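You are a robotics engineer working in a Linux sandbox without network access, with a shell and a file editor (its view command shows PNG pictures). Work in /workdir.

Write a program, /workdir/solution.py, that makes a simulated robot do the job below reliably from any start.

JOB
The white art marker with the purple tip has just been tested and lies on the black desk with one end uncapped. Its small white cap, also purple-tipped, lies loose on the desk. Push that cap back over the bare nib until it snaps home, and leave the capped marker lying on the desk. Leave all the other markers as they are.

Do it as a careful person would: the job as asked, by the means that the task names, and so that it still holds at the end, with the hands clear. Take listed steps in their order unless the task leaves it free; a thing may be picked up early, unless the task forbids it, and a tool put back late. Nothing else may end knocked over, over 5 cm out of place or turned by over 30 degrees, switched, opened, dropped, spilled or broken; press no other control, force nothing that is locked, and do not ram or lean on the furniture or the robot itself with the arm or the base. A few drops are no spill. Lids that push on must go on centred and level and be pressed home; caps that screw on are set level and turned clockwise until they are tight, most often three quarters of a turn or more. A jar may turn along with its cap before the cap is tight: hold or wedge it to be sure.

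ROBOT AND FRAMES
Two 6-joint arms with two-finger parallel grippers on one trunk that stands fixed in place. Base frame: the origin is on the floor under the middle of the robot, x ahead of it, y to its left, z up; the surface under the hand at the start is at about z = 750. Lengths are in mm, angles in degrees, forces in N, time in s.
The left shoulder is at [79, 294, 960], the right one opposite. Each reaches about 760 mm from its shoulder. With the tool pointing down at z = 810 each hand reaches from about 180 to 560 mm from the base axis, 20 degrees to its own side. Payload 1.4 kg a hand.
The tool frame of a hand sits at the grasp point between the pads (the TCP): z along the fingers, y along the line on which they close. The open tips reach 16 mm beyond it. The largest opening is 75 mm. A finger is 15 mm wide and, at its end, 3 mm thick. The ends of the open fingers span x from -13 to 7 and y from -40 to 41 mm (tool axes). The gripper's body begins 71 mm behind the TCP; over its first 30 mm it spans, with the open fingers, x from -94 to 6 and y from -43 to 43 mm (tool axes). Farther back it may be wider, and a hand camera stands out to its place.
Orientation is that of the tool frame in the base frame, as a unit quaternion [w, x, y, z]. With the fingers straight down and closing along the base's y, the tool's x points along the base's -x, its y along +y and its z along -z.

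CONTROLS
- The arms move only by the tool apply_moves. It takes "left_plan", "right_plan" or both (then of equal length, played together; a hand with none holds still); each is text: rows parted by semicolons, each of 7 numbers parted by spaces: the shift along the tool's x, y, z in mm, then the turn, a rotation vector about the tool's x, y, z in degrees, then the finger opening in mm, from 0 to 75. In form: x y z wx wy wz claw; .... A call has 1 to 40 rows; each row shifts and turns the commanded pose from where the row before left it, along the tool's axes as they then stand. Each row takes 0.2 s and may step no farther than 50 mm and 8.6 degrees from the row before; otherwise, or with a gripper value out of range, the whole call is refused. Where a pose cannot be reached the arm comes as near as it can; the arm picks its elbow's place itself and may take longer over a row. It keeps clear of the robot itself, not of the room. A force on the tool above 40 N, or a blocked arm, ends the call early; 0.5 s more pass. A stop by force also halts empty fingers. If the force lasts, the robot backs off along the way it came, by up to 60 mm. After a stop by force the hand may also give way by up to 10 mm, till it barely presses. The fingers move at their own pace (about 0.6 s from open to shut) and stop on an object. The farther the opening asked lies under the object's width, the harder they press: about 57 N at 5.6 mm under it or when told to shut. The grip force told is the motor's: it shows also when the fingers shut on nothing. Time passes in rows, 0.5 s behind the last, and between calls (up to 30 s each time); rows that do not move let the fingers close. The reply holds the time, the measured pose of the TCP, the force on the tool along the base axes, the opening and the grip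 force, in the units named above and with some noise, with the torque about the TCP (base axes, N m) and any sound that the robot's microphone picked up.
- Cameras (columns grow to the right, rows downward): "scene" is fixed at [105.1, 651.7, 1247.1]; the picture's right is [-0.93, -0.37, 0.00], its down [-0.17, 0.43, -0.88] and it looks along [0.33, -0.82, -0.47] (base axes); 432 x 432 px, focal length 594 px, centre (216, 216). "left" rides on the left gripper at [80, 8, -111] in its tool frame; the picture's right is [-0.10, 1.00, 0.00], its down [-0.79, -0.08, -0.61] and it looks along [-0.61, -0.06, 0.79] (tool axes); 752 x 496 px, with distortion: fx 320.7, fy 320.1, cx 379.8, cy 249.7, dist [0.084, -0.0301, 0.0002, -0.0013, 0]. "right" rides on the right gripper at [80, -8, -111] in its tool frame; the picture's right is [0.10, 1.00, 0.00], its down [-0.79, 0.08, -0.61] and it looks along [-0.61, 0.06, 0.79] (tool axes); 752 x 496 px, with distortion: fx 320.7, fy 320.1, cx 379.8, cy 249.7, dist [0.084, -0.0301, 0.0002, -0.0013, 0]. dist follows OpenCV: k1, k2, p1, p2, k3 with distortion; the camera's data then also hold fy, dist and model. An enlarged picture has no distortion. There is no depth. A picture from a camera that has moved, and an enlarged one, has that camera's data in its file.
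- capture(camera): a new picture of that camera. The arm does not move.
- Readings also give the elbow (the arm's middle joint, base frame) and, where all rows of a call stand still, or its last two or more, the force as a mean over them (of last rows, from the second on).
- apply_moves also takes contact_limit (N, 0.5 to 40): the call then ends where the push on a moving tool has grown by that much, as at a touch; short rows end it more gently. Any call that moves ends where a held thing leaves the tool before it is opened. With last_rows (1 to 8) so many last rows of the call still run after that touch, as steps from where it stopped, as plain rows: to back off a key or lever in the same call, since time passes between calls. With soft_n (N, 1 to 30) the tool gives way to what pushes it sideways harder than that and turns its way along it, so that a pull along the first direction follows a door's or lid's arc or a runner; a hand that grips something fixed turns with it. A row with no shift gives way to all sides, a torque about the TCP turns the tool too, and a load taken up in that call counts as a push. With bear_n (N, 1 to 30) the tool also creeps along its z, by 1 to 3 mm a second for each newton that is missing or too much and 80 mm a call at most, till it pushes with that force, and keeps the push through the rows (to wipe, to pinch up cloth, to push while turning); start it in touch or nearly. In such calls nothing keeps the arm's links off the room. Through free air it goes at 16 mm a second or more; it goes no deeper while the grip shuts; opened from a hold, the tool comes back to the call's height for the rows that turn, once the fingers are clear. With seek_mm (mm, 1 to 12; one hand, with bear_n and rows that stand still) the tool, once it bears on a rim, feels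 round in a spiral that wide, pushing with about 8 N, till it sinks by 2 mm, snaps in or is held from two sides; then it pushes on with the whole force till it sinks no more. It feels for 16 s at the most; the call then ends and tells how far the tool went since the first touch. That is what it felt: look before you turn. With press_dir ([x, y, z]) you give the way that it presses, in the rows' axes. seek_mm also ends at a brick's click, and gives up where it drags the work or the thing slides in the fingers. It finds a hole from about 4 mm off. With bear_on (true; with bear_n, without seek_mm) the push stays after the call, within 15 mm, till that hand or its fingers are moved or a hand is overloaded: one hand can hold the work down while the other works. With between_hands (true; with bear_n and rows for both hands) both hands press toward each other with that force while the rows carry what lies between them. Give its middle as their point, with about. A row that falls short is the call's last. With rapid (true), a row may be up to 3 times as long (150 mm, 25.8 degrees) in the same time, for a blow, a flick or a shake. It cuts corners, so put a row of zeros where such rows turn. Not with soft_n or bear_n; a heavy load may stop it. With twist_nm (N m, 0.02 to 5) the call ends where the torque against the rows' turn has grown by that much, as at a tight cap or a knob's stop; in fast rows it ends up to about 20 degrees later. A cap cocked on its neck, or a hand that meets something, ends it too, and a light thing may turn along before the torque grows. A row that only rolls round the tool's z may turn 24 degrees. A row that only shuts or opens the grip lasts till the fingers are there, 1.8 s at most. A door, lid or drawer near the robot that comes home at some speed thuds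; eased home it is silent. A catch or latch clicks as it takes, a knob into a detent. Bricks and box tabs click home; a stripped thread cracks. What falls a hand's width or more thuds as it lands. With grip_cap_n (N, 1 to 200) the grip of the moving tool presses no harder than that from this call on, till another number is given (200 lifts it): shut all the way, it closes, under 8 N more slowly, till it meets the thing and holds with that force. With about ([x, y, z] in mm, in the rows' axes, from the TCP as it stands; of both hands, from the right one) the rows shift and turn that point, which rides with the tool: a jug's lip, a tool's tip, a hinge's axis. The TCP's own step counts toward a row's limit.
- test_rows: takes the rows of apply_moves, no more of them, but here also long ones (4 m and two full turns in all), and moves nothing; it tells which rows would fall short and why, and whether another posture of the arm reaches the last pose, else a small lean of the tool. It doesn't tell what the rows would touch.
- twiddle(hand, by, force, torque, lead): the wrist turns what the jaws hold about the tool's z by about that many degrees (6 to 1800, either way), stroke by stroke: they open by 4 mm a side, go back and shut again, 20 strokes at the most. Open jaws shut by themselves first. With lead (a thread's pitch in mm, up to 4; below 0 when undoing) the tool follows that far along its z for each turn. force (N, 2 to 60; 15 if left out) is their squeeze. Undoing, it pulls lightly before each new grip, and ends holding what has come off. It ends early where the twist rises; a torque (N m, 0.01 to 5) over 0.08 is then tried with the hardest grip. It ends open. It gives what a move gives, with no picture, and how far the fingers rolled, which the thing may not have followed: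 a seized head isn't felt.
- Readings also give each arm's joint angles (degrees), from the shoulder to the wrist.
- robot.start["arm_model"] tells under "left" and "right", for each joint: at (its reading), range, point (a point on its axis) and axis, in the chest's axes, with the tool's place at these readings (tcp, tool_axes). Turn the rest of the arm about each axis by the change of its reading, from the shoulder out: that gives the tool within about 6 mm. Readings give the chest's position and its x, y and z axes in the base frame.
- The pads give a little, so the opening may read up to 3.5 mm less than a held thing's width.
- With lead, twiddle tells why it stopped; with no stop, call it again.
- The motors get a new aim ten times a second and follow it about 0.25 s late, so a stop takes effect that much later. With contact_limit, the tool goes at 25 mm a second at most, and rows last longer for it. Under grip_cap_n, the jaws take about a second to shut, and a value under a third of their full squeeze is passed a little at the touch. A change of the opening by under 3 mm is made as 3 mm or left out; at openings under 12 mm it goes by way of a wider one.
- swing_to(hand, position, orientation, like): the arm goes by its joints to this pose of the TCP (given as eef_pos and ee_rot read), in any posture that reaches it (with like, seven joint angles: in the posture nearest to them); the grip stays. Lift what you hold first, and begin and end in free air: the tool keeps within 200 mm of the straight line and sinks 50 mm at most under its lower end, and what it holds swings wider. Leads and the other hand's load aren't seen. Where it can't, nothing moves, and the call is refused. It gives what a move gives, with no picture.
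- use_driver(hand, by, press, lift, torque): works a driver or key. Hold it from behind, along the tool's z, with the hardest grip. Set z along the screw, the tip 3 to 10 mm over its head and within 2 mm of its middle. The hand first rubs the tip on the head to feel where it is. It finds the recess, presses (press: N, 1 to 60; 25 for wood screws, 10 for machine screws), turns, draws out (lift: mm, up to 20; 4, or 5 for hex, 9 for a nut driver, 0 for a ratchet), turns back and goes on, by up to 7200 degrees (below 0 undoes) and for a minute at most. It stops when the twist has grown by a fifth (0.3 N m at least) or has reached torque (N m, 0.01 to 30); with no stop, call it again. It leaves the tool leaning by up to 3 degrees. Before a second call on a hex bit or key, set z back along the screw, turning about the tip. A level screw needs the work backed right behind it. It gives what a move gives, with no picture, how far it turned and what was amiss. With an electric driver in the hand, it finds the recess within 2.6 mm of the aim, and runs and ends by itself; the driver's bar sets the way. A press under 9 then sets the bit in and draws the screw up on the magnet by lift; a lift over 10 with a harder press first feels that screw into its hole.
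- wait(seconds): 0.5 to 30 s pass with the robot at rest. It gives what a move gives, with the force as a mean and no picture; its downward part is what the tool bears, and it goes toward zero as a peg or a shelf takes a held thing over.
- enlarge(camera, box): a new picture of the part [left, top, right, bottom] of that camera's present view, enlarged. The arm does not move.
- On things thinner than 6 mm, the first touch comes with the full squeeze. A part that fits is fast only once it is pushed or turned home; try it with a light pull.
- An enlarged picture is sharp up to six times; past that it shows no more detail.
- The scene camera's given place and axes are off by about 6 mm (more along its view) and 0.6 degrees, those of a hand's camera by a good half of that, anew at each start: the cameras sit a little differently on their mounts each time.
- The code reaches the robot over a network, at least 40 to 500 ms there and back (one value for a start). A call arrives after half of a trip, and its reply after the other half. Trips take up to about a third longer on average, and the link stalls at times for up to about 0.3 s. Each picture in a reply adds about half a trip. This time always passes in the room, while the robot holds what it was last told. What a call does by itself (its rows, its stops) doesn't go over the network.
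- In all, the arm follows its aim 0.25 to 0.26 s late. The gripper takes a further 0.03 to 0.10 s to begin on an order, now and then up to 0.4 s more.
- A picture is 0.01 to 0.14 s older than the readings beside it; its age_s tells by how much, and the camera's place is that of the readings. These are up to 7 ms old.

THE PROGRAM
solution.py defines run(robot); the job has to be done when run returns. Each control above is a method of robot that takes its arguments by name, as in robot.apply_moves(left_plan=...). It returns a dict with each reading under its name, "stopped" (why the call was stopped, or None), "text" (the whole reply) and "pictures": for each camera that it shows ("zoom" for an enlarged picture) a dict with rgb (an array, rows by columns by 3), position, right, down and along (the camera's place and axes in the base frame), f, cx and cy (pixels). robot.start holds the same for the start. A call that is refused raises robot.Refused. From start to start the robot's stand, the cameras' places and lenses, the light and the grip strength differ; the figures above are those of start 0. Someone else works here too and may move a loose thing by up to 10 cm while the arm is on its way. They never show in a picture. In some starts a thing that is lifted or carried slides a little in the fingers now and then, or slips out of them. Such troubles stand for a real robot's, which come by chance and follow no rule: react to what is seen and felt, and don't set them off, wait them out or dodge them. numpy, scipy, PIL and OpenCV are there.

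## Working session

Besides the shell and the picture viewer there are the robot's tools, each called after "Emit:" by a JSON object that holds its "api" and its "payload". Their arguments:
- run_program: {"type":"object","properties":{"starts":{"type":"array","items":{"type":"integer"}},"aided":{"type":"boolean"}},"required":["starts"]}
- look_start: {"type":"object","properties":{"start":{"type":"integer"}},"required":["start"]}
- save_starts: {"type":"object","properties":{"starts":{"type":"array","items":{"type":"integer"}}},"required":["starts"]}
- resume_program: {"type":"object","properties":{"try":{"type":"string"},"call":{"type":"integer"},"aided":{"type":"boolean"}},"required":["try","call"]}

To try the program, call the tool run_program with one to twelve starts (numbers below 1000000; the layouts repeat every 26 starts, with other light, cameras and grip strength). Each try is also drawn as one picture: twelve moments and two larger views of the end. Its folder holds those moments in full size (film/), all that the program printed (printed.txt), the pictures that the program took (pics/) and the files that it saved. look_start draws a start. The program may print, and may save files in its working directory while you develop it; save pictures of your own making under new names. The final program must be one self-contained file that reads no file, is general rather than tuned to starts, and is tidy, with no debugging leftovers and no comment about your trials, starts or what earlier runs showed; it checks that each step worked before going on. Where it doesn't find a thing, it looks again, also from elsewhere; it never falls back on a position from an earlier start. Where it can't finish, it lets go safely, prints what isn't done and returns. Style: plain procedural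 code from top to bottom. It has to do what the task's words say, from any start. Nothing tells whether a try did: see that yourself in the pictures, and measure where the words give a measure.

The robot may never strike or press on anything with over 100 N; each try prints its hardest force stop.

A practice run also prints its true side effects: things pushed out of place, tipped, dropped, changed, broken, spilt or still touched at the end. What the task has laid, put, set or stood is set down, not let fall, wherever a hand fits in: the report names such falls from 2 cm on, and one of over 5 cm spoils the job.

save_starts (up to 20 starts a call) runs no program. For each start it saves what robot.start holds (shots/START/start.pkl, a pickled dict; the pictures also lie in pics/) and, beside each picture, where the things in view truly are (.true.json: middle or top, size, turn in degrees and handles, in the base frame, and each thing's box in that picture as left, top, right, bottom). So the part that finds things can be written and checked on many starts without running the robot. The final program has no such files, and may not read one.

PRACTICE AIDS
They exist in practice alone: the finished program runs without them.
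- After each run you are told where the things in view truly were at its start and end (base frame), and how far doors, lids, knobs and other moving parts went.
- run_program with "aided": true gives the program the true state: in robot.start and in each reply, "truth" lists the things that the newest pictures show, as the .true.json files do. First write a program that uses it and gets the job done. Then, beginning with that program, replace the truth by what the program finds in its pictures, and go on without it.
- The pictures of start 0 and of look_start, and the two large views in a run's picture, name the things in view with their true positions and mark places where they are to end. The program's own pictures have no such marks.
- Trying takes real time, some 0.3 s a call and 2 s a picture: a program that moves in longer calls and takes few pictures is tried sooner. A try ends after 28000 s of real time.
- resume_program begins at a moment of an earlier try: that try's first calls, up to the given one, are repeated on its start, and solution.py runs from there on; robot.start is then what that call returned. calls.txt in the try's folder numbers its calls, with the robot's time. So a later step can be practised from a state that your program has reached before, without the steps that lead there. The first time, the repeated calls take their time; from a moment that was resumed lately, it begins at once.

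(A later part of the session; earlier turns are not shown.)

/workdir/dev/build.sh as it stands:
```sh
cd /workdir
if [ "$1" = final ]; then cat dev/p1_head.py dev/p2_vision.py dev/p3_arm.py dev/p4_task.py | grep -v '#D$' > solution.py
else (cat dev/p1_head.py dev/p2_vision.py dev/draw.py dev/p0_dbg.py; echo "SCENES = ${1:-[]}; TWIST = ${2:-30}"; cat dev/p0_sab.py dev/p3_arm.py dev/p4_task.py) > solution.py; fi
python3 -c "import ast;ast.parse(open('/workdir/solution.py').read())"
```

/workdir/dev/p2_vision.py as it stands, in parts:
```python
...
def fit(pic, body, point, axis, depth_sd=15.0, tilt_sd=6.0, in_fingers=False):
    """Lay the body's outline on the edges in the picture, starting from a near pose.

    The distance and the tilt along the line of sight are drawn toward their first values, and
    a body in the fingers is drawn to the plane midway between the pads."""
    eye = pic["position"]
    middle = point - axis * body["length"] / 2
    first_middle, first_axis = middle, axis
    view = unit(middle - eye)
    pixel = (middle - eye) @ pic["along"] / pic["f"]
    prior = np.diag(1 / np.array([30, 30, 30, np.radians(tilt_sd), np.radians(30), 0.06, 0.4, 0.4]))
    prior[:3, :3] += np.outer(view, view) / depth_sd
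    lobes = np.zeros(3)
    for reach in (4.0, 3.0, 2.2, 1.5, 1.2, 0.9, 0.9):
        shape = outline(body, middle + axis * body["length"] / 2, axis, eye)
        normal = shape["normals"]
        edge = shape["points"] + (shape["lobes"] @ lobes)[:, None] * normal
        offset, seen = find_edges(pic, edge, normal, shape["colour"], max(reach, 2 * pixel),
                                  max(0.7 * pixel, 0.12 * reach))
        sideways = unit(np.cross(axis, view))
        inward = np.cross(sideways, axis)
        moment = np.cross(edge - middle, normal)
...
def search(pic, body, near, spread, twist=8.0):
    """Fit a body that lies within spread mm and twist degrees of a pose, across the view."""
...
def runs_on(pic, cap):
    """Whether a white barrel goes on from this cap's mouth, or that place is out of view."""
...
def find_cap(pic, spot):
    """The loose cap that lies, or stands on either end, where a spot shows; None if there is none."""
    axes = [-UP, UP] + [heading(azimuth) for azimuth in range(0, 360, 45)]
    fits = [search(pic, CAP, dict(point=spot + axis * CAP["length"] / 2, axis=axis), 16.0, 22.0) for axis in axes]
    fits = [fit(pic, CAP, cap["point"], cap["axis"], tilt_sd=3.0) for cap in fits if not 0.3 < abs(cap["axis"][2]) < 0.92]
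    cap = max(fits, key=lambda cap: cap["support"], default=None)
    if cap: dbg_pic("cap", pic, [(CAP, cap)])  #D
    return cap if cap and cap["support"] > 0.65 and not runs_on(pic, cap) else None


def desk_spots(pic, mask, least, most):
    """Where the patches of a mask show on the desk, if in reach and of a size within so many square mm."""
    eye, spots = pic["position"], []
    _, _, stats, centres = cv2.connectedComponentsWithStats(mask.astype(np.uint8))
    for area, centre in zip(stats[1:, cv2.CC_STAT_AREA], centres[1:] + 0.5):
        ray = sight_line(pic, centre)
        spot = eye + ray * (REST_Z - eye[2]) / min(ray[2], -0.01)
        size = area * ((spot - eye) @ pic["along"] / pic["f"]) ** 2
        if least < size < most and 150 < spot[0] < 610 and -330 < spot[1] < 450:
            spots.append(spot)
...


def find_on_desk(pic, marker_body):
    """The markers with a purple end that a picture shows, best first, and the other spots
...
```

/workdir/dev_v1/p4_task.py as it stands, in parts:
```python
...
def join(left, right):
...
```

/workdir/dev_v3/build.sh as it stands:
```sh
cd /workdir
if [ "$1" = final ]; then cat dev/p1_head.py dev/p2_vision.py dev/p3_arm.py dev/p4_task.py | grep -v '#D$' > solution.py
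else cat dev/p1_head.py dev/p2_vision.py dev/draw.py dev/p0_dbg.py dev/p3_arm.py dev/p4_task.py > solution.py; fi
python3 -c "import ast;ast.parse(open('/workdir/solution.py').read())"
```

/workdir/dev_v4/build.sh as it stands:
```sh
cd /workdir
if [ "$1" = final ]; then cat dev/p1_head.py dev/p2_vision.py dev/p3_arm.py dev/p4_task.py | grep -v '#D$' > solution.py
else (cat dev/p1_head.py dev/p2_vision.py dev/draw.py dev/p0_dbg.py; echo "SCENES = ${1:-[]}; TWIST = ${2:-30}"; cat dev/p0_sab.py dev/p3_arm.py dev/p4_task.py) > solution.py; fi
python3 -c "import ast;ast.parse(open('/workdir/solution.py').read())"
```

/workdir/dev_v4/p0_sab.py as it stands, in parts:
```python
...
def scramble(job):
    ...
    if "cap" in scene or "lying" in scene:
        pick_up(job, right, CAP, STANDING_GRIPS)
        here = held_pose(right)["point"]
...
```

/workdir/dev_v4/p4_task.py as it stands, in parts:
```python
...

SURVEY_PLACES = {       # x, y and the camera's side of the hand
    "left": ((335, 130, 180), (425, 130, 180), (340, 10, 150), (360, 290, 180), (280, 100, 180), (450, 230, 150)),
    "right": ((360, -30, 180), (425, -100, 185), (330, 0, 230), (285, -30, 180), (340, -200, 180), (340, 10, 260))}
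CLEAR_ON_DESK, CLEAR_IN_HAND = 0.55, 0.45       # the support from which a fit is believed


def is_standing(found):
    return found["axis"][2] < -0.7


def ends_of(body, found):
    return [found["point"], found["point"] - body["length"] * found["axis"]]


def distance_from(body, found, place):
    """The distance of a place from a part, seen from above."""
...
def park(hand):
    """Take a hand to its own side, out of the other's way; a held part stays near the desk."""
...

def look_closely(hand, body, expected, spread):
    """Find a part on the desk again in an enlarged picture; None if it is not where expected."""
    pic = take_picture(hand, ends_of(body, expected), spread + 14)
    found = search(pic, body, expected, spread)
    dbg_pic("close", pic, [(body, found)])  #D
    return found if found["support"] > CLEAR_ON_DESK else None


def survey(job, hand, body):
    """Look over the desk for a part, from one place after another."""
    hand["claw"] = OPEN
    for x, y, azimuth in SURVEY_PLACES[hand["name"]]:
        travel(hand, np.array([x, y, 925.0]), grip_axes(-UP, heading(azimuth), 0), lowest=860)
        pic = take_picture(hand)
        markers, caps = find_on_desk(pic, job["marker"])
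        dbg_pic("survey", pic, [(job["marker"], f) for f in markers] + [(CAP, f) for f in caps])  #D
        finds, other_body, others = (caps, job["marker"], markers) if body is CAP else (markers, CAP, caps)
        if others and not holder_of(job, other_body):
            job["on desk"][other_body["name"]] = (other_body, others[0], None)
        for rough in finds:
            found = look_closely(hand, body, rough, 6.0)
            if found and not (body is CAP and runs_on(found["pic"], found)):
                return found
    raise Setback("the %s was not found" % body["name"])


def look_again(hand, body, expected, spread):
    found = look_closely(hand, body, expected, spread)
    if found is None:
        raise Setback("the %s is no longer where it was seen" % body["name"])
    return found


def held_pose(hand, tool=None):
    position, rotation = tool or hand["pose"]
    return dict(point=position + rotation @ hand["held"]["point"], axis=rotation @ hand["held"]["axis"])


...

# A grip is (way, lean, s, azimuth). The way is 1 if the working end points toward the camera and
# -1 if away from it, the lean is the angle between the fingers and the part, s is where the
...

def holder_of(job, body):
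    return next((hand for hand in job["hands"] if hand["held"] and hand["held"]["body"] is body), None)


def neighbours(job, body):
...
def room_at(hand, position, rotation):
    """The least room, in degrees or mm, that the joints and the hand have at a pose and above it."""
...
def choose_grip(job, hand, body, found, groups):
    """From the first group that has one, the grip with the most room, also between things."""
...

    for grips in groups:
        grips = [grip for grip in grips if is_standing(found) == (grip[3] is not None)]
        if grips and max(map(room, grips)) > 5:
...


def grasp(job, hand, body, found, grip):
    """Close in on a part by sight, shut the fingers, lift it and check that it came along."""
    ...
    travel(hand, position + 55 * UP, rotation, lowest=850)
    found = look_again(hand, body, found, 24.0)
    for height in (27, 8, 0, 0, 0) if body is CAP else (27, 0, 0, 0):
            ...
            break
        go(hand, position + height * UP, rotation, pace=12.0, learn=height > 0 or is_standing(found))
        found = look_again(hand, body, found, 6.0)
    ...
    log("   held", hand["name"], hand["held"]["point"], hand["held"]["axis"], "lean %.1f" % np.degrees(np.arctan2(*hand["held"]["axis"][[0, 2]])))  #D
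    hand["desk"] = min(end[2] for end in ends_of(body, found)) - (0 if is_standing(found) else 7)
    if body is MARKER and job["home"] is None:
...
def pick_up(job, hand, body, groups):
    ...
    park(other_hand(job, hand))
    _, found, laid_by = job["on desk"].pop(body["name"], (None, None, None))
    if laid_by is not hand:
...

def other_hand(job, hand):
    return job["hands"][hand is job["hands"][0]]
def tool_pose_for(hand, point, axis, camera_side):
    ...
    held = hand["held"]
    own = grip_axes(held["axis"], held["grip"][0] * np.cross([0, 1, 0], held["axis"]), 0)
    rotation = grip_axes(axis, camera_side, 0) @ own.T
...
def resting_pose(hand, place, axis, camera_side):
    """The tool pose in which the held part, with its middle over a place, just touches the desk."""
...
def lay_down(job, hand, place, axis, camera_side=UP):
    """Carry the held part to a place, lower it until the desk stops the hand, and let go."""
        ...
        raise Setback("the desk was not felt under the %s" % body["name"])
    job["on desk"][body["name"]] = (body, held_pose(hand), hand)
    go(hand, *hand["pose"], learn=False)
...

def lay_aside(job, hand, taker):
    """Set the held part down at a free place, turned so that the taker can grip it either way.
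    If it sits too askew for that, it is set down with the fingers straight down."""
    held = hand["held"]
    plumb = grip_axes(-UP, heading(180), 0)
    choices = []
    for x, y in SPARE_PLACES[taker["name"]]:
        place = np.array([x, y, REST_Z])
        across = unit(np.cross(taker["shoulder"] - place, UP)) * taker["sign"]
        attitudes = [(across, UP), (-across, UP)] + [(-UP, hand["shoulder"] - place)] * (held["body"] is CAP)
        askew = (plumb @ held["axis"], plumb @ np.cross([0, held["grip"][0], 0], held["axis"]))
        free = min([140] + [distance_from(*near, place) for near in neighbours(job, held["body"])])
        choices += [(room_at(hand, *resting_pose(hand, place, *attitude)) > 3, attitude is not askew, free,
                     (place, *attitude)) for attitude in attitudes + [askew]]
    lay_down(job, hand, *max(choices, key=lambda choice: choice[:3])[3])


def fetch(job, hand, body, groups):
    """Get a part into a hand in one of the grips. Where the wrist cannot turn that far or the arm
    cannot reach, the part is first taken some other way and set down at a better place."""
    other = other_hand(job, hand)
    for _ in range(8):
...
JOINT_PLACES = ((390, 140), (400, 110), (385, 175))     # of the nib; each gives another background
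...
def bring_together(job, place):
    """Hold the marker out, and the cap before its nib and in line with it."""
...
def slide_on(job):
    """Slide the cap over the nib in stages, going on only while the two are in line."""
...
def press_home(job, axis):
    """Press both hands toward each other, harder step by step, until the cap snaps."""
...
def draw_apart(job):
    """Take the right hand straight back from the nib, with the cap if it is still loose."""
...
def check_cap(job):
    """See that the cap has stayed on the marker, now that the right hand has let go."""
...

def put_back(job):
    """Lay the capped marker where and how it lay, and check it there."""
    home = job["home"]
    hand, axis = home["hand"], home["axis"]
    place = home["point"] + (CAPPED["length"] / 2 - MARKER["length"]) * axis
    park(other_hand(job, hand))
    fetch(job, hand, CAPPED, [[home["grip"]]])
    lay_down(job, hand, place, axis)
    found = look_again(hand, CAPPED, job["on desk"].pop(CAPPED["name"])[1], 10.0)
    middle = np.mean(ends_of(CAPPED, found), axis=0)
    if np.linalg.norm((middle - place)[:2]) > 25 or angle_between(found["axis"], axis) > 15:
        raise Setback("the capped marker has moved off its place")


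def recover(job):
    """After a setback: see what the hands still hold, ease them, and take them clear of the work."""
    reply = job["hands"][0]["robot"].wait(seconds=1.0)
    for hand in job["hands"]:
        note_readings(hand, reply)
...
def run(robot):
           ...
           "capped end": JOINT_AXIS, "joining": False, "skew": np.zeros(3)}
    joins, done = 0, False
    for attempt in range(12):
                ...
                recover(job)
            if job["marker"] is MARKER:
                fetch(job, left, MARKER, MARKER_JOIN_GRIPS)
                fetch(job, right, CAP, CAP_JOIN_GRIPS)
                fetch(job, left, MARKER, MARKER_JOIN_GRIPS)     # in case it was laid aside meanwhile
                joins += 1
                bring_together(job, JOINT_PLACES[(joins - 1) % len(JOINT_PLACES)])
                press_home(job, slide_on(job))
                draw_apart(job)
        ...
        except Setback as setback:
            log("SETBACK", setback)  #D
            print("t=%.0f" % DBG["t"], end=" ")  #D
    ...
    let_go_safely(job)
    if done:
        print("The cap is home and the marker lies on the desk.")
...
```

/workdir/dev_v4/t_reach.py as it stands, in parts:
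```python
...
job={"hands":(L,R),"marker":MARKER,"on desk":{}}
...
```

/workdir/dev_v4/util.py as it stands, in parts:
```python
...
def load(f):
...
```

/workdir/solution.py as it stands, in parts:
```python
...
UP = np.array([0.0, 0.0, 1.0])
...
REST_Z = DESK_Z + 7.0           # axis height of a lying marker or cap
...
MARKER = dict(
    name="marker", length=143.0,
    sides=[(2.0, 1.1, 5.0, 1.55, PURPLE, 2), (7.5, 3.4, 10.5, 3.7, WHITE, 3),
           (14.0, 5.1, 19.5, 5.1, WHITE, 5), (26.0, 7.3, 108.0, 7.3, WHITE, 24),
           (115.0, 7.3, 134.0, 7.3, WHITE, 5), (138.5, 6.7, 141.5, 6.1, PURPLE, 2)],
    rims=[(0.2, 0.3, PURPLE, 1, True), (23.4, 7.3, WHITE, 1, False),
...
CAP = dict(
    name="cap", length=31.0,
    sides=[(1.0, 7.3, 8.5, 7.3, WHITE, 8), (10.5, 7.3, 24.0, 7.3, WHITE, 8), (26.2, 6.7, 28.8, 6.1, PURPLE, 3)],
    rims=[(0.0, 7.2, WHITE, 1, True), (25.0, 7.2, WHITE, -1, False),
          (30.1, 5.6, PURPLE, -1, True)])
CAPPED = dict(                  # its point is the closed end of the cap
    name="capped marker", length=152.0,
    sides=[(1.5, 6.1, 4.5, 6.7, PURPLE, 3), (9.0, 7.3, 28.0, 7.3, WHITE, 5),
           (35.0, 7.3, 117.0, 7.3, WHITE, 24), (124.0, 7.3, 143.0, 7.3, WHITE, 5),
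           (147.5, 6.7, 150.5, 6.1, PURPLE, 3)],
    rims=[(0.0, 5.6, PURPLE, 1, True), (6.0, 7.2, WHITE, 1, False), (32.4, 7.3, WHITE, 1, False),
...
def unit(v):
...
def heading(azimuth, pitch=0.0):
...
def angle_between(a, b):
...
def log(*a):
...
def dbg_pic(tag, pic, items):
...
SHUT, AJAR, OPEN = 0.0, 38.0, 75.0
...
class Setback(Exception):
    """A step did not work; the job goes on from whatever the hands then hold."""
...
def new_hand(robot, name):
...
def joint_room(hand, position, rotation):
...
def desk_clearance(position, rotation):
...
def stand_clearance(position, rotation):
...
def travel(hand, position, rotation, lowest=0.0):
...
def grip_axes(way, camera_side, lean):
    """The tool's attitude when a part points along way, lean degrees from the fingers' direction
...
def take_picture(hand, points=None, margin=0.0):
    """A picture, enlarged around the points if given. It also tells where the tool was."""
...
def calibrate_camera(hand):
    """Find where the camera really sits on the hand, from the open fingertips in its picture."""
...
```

View /tmp/m.png

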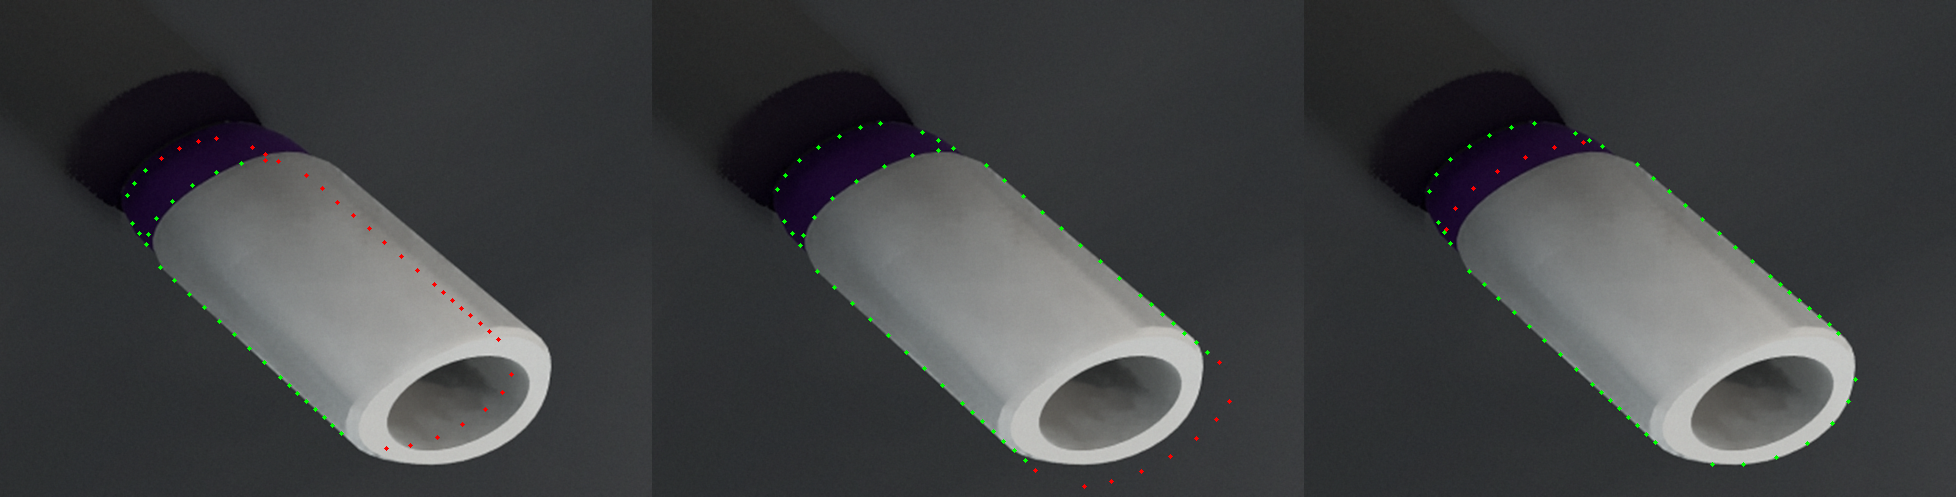

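```bash
cd /workdir; python3 - <<'E'
p='dev/p2_vision.py'; s=open(p).read()
old=s[s.index('    axes = [-UP, UP] + [heading(azimuth) for azimuth in range(0, 360, 45)]'):s.index('def desk_spots')]
new='''    eye = pic["position"]
    fits = [search(pic, CAP, dict(point=eye + k * (spot - eye) + axis * CAP["length"] / 2, axis=axis), 16.0, 22.0)
            for axis in [-UP, UP] + [heading(azimuth) for azimuth in range(0, 360, 45)] for k in (0.86, 0.96, 1.06)]
    cap = max(fits, key=lambda cap: cap["support"] - (0.3 < abs(cap["axis"][2]) < 0.92))
    dbg_pic("cap", pic, [(CAP, cap)])  #D
    return cap if cap["support"] > 0.65 and not runs_on(pic, cap) else None


'''
s=s.replace(old,new)
open(p,'w').write(s)

p='dev/p4_task.py'; s=open(p).read()
def rep(old,new):
    global s
    assert s.count(old)==1,(s.count(old),old)
    s=s.replace(old,new)
def between(a,b,new):
    global s
    i=s.index(a); j=s.index(b,i)
    s=s[:i]+new+s[j:]
between('SURVEY_PLACES = {','CLEAR_ON_DESK,','''SURVEY_PLACES = {       # x, y, the camera's side of the hand, and how far the fingers lean outward
    "left": ((335, 130, 180, 0), (440, 150, 180, 20), (340, 10, 150, 0), (255, 110, 180, 0),
             (360, 290, 180, 0), (470, 40, 160, 30)),
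    "right": ((360, -30, 180, 0), (450, -20, 200, 20), (330, 0, 230, 0), (255, -10, 200, 0),
              (340, -200, 180, 0), (470, -130, 180, 30))}
''')
between('def is_standing','def ends_of','''def posture(found):
    """0 for a lying part, -1 for a cap that stands on its mouth, 1 for one that stands on its top."""
    return int(np.round(found["axis"][2]))


''')
between('def look_closely','def held_pose','''def look_closely(hand, body, expected, spread):
    """Find a part on the desk again in an enlarged picture; None if it is not where expected."""
    pic = take_picture(hand, ends_of(body, expected), spread + 14)
    found = search(pic, body, expected, spread)
    dbg_pic("close", pic, [(body, found)])  #D
    return found if found["support"] > CLEAR_ON_DESK else None


def look_again(hand, body, expected, spread):
    found = look_closely(hand, body, expected, spread)
    if found is None:
        raise Setback("the %s is no longer where it was seen" % body["name"])
    return found


def survey(job, hand, body):
    """Look over the desk for a part, from one place after another. Note the other part if it shows."""
    hand["claw"] = OPEN
    marker = job["marker"]
    for x, y, azimuth, lean in SURVEY_PLACES[hand["name"]]:
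        travel(hand, np.array([x, y, 925.0]), grip_axes(-UP, heading(azimuth), lean), lowest=860)
        pic = take_picture(hand)
        markers, spots = find_on_desk(pic, marker)
        dbg_pic("survey", pic, [(marker, f) for f in markers])  #D
        sightings = [(marker, (look_closely(hand, marker, rough, 6.0) for rough in markers))]
        if marker is MARKER:
            sightings.append((CAP, (find_cap(take_picture(hand, [spot], 45.0), spot) for spot in spots[:5])))
        for part, looks in sightings:
            found = None if holder_of(job, part) else next(filter(None, looks), None)
            if found:
                job["on desk"][part["name"]] = (part, found, hand)
        if seen_by(job, body) is hand:
            return
    raise Setback("the %s was not found" % body["name"])


''')
between('# A grip is','def holder_of','''# A grip is (posture, way, lean, s, azimuth). The way is 1 if the working end points toward the
# camera and -1 if away from it, the lean is the angle between the fingers and the part, s is where
# the fingertips are, and azimuth is the camera's side of a standing cap.
# Grips come in groups, the most wanted first.
MARKER_JOIN_GRIPS = [[(0, 1, 90.0, 47.0, None)]]
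CAP_JOIN_GRIPS = [[(-1, 1, lean, 11.0, azimuth) for azimuth in range(0, 360, 15)] for lean in (25.0, 40.0, 12.0)]
CAP_TOPPLING_GRIPS = [[(1, -1, lean, 14.0, azimuth) for azimuth in range(0, 360, 15)] for lean in (40.0, 25.0, 12.0)]
CAP_RAISING_GRIPS = [[(0, 1, 58.0, 15.0, None)]]
SPARE_PLACES = {"left": ((360, 200), (370, 60), (330, 340)), "right": ((360, -50), (350, 30), (360, -200))}


def carrying_grips(body):
    """Grips that are good enough to move a part."""
    shifts = (0.0,) if body is CAP else (12.0, 32.0, -20.0)
    grips = [[(0, way, lean, body["length"] / 2 - way * shift, None) for way in (1, -1)]
             for lean in (90.0, 75.0, 105.0, 60.0, 120.0, 132.0) for shift in shifts]
    return CAP_JOIN_GRIPS + CAP_RAISING_GRIPS + CAP_TOPPLING_GRIPS + grips if body is CAP else grips


def grasp_pose(found, grip):
    standing, way, lean, s, azimuth = grip
    if standing:
        rotation = grip_axes(-UP, heading(azimuth), lean)
        return found["point"] - s * found["axis"] - rotation @ [2.5, 0, 16], rotation
    rotation = grip_axes(way * unit(found["axis"] * [1, 1, 0]), UP, lean)
    return found["point"] - s * found["axis"] - 6.5 * UP - rotation @ [-0.5, 0, 16], rotation


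def seen_by(job, body):
    """The hand whose readings tell where a part lies on the desk, if any."""
    return job["on desk"].get(body["name"], [None])[-1]


''')
rep('grips = [grip for grip in grips if is_standing(found) == (grip[3] is not None)]','grips = [grip for grip in grips if grip[0] == posture(found)]')
rep('learn=height > 0 or is_standing(found))','learn=height > 0 or posture(found) != 0)')
rep('(0 if is_standing(found) else 7)','(0 if posture(found) else 7)')
between('    _, found, laid_by = job["on desk"].pop','def other_hand','''    if seen_by(job, body) is not hand:
        survey(job, hand, body)
    found = job["on desk"][body["name"]][1]
    if body is CAPPED and found["axis"] @ job["capped end"] < 0:     # its two ends look alike
        found.update(point=ends_of(body, found)[1], axis=-found["axis"])
    grip = choose_grip(job, hand, body, found, groups)
    log("   grip", hand["name"], body["name"], grip)  #D
    if grip:
        del job["on desk"][body["name"]]
        grasp(job, hand, body, found, grip)
    return grip is not None


''')
rep('held["grip"][0] * np.cross([0, 1, 0], held["axis"])','held["grip"][1] * np.cross([0, 1, 0], held["axis"])')
rep('job["on desk"][body["name"]] = (body, held_pose(hand), hand)','job["on desk"][body["name"]] = (body, held_pose(hand), None if body is CAP else hand)')
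between('def lay_aside','def fetch','''def lay_aside(job, hand, taker):
    """Set the held part down at a free place: a cap on its mouth if the hand can tilt that far,
    or else lying so that the taker can grip it either way, or else with the fingers straight down."""
    held = hand["held"]
    plumb = grip_axes(-UP, heading(180), 0)
    choices = []
    for x, y in SPARE_PLACES[taker["name"]]:
        place = np.array([x, y, REST_Z])
        across = unit(np.cross(taker["shoulder"] - place, UP)) * taker["sign"]
        inward = unit((hand["shoulder"] - place) * [1, 1, 0])
        attitudes = [(unit(np.tan(np.radians(tilt)) * inward - UP), inward) for tilt in (0, 8, 14) if held["body"] is CAP]
        attitudes += [(across, UP), (-across, UP)]
        attitudes += [(plumb @ held["axis"], plumb @ np.cross([0, held["grip"][1], 0], held["axis"]))]
        free = min([140] + [distance_from(*near, place) for near in neighbours(job, held["body"])])
        choices += [(room_at(hand, *resting_pose(hand, place, *attitude)) > 3, free > 60, -rank, free, (place, *attitude))
                    for rank, attitude in enumerate(attitudes)]
    log("   aside", max(choices, key=lambda choice: choice[:4]))  #D
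    lay_down(job, hand, *max(choices, key=lambda choice: choice[:4])[4])


''')
between('def put_back','def recover','''def put_back(job):
    """Lay the marker where and how it lay, and check it there."""
    home, body = job["home"], job["marker"]
    hand, axis = home["hand"], home["axis"]
    place = home["point"] + (body["length"] / 2 - MARKER["length"]) * axis
    park(other_hand(job, hand))
    fetch(job, hand, body, [[home["grip"]]])
    lay_down(job, hand, place, axis)
    found = look_again(hand, body, job["on desk"].pop(body["name"])[1], 10.0)
    middle = np.mean(ends_of(body, found), axis=0)
    if np.linalg.norm((middle - place)[:2]) > 25 or angle_between(found["axis"], axis) > 15:
        raise Setback("the %s has moved off its place" % body["name"])


''')
between('    joins, done = 0, False','            log("SETBACK"','''    joins, in_place = 0, False
    for attempt in range(12):
        try:
            if attempt == 0:
                calibrate_camera(left)
                calibrate_camera(right)
                scramble(job)  #D
            else:
                recover(job)
            if job["marker"] is MARKER and attempt < 9:
                fetch(job, left, MARKER, MARKER_JOIN_GRIPS)
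                fetch(job, right, CAP, CAP_JOIN_GRIPS)
                fetch(job, left, MARKER, MARKER_JOIN_GRIPS)     # in case it was laid aside meanwhile
                joins += 1
                bring_together(job, JOINT_PLACES[(joins - 1) % len(JOINT_PLACES)])
                press_home(job, slide_on(job))
                draw_apart(job)
                check_cap(job)
            if job["home"]:
                put_back(job)
            in_place = True
            break
        except Setback as setback:
''')
i=s.index('    if done:')
s=s[:i]+'''    if job["marker"] is MARKER:
        print("Not done: the cap is not on the marker.")
    elif not in_place:
        print("Not done: the cap is home, but the marker is not back in its place.")
    else:
        print("The cap is home and the marker lies on the desk.")
'''
open(p,'w').write(s)
E
sed -i 's/pick_up(job, right, CAP, STANDING_GRIPS)/pick_up(job, right, CAP, CAP_JOIN_GRIPS)/' dev/p0_sab.py; bash dev/build.sh; grep -n "is_standing\|STANDING_GRIPS\|laid_by" solution.py; cat dev/t_reach.py | head -30
```

```text
import sys, pickle, types, os
sys.path.insert(0,'/workdir'); os.chdir('/tmp')
from solution import *
robot=types.SimpleNamespace(start=pickle.load(open('/workdir/shots/0/start.pkl','rb')))
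L,R=new_hand(robot,'left'),new_hand(robot,'right')
job={"hands":(L,R),"marker":MARKER,"on desk":{}}
if __name__=="__main__":
  for h in (L,R):
    for x,y,a in SURVEY_PLACES[h['name']]:
        p,r=np.array([x,y,925.]),grip_axes(-UP,heading(a),0)
        print(h['name'],x,y,a,'room %.0f stand %.0f'%(joint_room(h,p,r),stand_clearance(p,r)))
    for x,y in SPARE_PLACES[h['name']]:
        place=np.array([x,y,757.]); inward=unit((h['shoulder']-place)*[1,1,0]); axis=np.cross(inward,UP)*h['sign']
        for body,gr in ((MARKER,MARKER_JOIN_GRIPS),(CAP,CAP_JOIN_GRIPS)):
            f=dict(point=place+axis*body['length']/2,axis=axis)
            print('  spare',x,y,body['name'],[ (g['name'],choose_grip(job,g,body,f,gr+carrying_grips(body))) for g in (L,R)])
  print('marker map: J join grip by left, l other grip by left, r right only, . none')
  for az in (0,):
    for x in range(230,520,25):
        row=''
        for y in range(-40,300,20):
            f=dict(point=np.array([x,y,757.])+heading(az)*71,axis=heading(az))
            g=choose_grip(job,L,MARKER,f,MARKER_JOIN_GRIPS+carrying_grips(MARKER))
            row+= 'J' if g in sum(MARKER_JOIN_GRIPS,[]) else ('l' if g[1]==90 else 'k') if g else 'r' if choose_grip(job,R,MARKER,f,carrying_grips(MARKER)) else '.'
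        print(x,row)
  print('standing cap')
  for x in range(230,520,25):
        row=''
        for y in range(-160,300,20):
            f=dict(point=np.array([x,y,750.]),axis=-UP)
```

```bash
cd /workdir; python3 - <<'E'
p='dev/p4_task.py'; s=open(p).read()
def rep(old,new):
    global s
    assert s.count(old)==1,(s.count(old),old)
    s=s.replace(old,new)
rep('''        free = min([140] + [distance_from(*near, place) for near in neighbours(job, held["body"])])
''','''        free = min([140] + [distance_from(*near, place) for near in neighbours(job, body)]) - body["length"] / 2
''')
rep('> 3, free > 60,','> 3, free > 45,')
rep('''    held = hand["held"]
    plumb =''','''    held, body = hand["held"], hand["held"]["body"]
    plumb =''')
rep('for tilt in (0, 8, 14) if held["body"] is CAP]','for tilt in (0, 8, 14) if body is CAP]')
rep('found = look_again(hand, body, found, 24.0)','found = look_again(hand, body, found, 36.0)')
rep('''    reply = job["hands"][0]["robot"].wait(seconds=1.0)
''','''    job["on desk"] = {name: (body, found, None) for name, (body, found, _) in job["on desk"].items()}
    reply = job["hands"][0]["robot"].wait(seconds=1.0)
''')
open(p,'w').write(s)
E
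bash dev/build.sh; cat > dev/t_reach.py <<'E'
import sys, pickle, types, os
sys.path.insert(0,'/workdir'); os.chdir('/tmp')
from solution import *
robot=types.SimpleNamespace(start=pickle.load(open('/workdir/shots/0/start.pkl','rb')))
L,R=new_hand(robot,'left'),new_hand(robot,'right')
job={"hands":(L,R),"marker":MARKER,"on desk":{}}
if __name__=="__main__":
  for h in (L,R):
    for x,y,a,l in SURVEY_PLACES[h['name']]:
        p,r=np.array([x,y,925.]),grip_axes(-UP,heading(a),l)
        print(h['name'],x,y,a,l,'room %.0f stand %.0f'%(joint_room(h,p,r),stand_clearance(p,r)))
  for x,y in SPARE_PLACES['right']+((380,20),(400,-20),(390,-100)):
    place=np.array([x,y,757.]); across=unit(np.cross(R['shoulder']-place,UP))
    out=[]
    for h in (R,L):
      for ax in (across,-across):
        f=dict(point=place+15*ax,axis=ax); out.append(round(room_at(h,*grasp_pose(f,CAP_RAISING_GRIPS[0][0]))))
      p,r=grasp_pose(f,CAP_RAISING_GRIPS[0][0]); h['held']=dict(body=CAP,grip=CAP_RAISING_GRIPS[0][0],point=r.T@(f['point']-p),axis=r.T@f['axis'])
      inward=unit((h['shoulder']-place)*[1,1,0])
      for t in (0,8,11,14,17):
        pose=resting_pose(h,place,unit(np.tan(np.radians(t))*inward-UP),inward)
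        out.append((t,round(joint_room(h,*pose)),round(desk_clearance(*pose)),round(room_at(h,*pose))))
    print(x,y,out)
  if len(sys.argv)>1:
   for x in range(190,640,35):
    rows=[]
    for axis in (heading(0),heading(180),heading(90),heading(45),-UP,UP):
        row=''
        for y in range(-200,301,40):
            f=dict(point=np.array([x,y,757.])+15*axis,axis=axis)
            g=choose_grip(job,R,CAP,f,carrying_grips(CAP))
            row+= ('R' if g[2] in(58,25,40,12) else 'r') if g else 'l' if choose_grip(job,L,CAP,f,carrying_grips(CAP)) else '.'
        rows.append(row)
    print(x,'  '.join(rows))
E
time python3 dev/t_reach.py map
```

```text
left 335 130 180 0 room 21 stand 125
left 440 150 180 20 room 39 stand 123
left 340 10 150 0 room 10 stand 125
left 255 110 180 0 room 24 stand 101
left 360 290 180 0 room 23 stand 125
left 470 40 160 30 room 48 stand 135
right 360 -30 180 0 room 12 stand 125
right 450 -20 200 20 room 30 stand 128
right 330 0 230 0 room 10 stand 106
right 255 -10 200 0 room 19 stand 101
right 340 -200 180 0 room 23 stand 125
right 470 -130 180 30 room 50 stand 134
360 -50 [17, 17, (0, 23, -11, -19), (8, 29, 9, 1), (11, 31, 17, 9), (14, 34, 25, 17), (17, 37, 32, 24), -24, -61, (0, 38, -11, -19), (8, 47, 9, 1), (11, 50, 17, 9), (14, 53, 25, 17), (17, 56, 32, 24)]
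350 30 [17, 17, (0, 35, -11, -19), (8, 41, 9, 1), (11, 44, 17, 9), (14, 47, 25, 17), (17, 50, 32, 24), -24, -60, (0, 24, -11, -19), (8, 30, 9, 1), (11, 33, 17, 9), (14, 36, 25, 17), (17, 39, 32, 23)]
360 -200 [17, 17, (0, 6, -11, -19), (8, 11, 9, 1), (11, 14, 17, 2), (14, 17, 25, 4), (17, 19, 32, 6), -23, -48, (0, 58, -11, -19), (8, 63, 9, 1), (11, 59, 17, 9), (14, 55, 25, 17), (17, 50, 32, 24)]
380 20 [17, 17, (0, 37, -11, -19), (8, 44, 9, 1), (11, 47, 17, 9), (14, 50, 25, 17), (17, 54, 32, 24), -24, -57, (0, 31, -11, -19), (8, 37, 9, 1), (11, 40, 17, 9), (14, 43, 25, 17), (17, 46, 32, 24)]
400 -20 [17, 17, (0, 35, -11, -19), (8, 41, 9, 1), (11, 44, 17, 9), (14, 47, 25, 17), (17, 50, 32, 24), -24, -53, (0, 39, -11, -19), (8, 48, 9, 1), (11, 51, 17, 9), (14, 54, 25, 17), (17, 58, 32, 24)]
390 -100 [17, 17, (0, 22, -11, -19), (8, 28, 9, 1), (11, 30, 17, 9), (14, 33, 25, 17), (17, 36, 32, 24), -23, -52, (0, 48, -11, -19), (8, 63, 9, 1), (11, 66, 17, 9), (14, 69, 25, 17), (17, 73, 32, 24)]
190 .............  .............  .............  .............  .............  .............
225 rrrrrrrrlllll  RRRRRRRrlllll  .............  .............  ..l.....R....  ..l.....R....
260 rrrrrrrrlllll  RRRRRRrrlllll  RRRrrrrrrrrrr  rrrrrrrllllll  RRRRRRRRRRRRR  RRRRRRRRRRRRR
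295 rrrrrrrrrrlll  RRRRRrrrrrlll  RRRrrrrrrrrrr  rrrrrrrrlllll  RRRRRRRRRRRRR  RRRRRRRRRRRRR
330 rrrrrrrrrrlll  RRrrrrrrrrlll  RRRRrrrrrrrrr  rrrrrrrrrrrrl  RRRRRRRRRRRRR  RRRRRRRRRRRRR
365 rrrrrrrrrrRll  rrrrrrrrrrrll  RRRRrrrrrrrrl  rrrrrrrrrrrrr  RRRRRRRRRRRRl  RRRRRRRRRRRRl
400 rrrrrrrrrrlll  rrrrrrrrrrlll  RRRRrrrrrrrrl  rrrrrrrrrrrrl  RRRRRRRRRRRRl  RRRRRRRRRRRRl
435 rrrrrrrrrrlll  rrrrrrrrrrlll  RRRRRrrrrrrll  rrrrrrrrrrrrl  RRRRRRRRRRRll  RRRRRRRRRRRll
470 rrrrrrrrrllll  rrrrrrrrrllll  RRRRRrrrrrlll  rrrrrrrrrrrll  RRRRRRRRRRRll  RRRRRRRRRRRll
505 rrrrrrrrrllll  rrrrrrrrrllll  RRRRRrrrrllll  rrrrrrrrrrlll  RRRRRRRRRRlll  RRRRRRRRRRlll
540 rrrrrrrrlllll  rrrrrrrrlllll  RRRRRRrllllll  rrrrrrrrrllll  RRRRRRRRRllll  RRRRRRRRRllll
575 rrrrrrrllllll  rrrrrrrllllll  RRRRR.lllllll  rrrrrrrrlllll  RRRRRRRRlllll  RRRRRRRRlllll
610 rrrrrrlllllll  rrrrrrlllllll  .............  rrrrrrr.lllll  RRRRRRRllllll  RRRRRRRllllll
real	0m10.993s
user	0m11.162s
sys	0m0.024s
```

```bash
cd /workdir; sed -i 's/for tilt in (0, 8, 14) if body is CAP/for tilt in (0, 12) if body is CAP/' dev/p4_task.py; bash dev/build.sh '[("drop","cap",(2,3,3,4,6))]'; cat > dev/story.py <<'E'
import sys,re,glob
for pat in sys.argv[1:]:
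  for d in sorted(glob.glob('/workdir/runs/'+pat)):
    print('==',d[14:]); t=''; last=None; tr=''
    for l in open(d+'/log.txt'):
        m=re.match(r't=(\d+)',l)
        if m: t=m[1]
        if l.startswith('   truth'): tr=l[9:].strip().replace('.0','')
        if l.startswith('   grip'): print(t,l.strip(),'|',tr[:110])
        elif re.match(r'SETBACK|SAY|   !! [^N]',l): print(t,l.strip()[:130])
E
```

```text
(no output)
```

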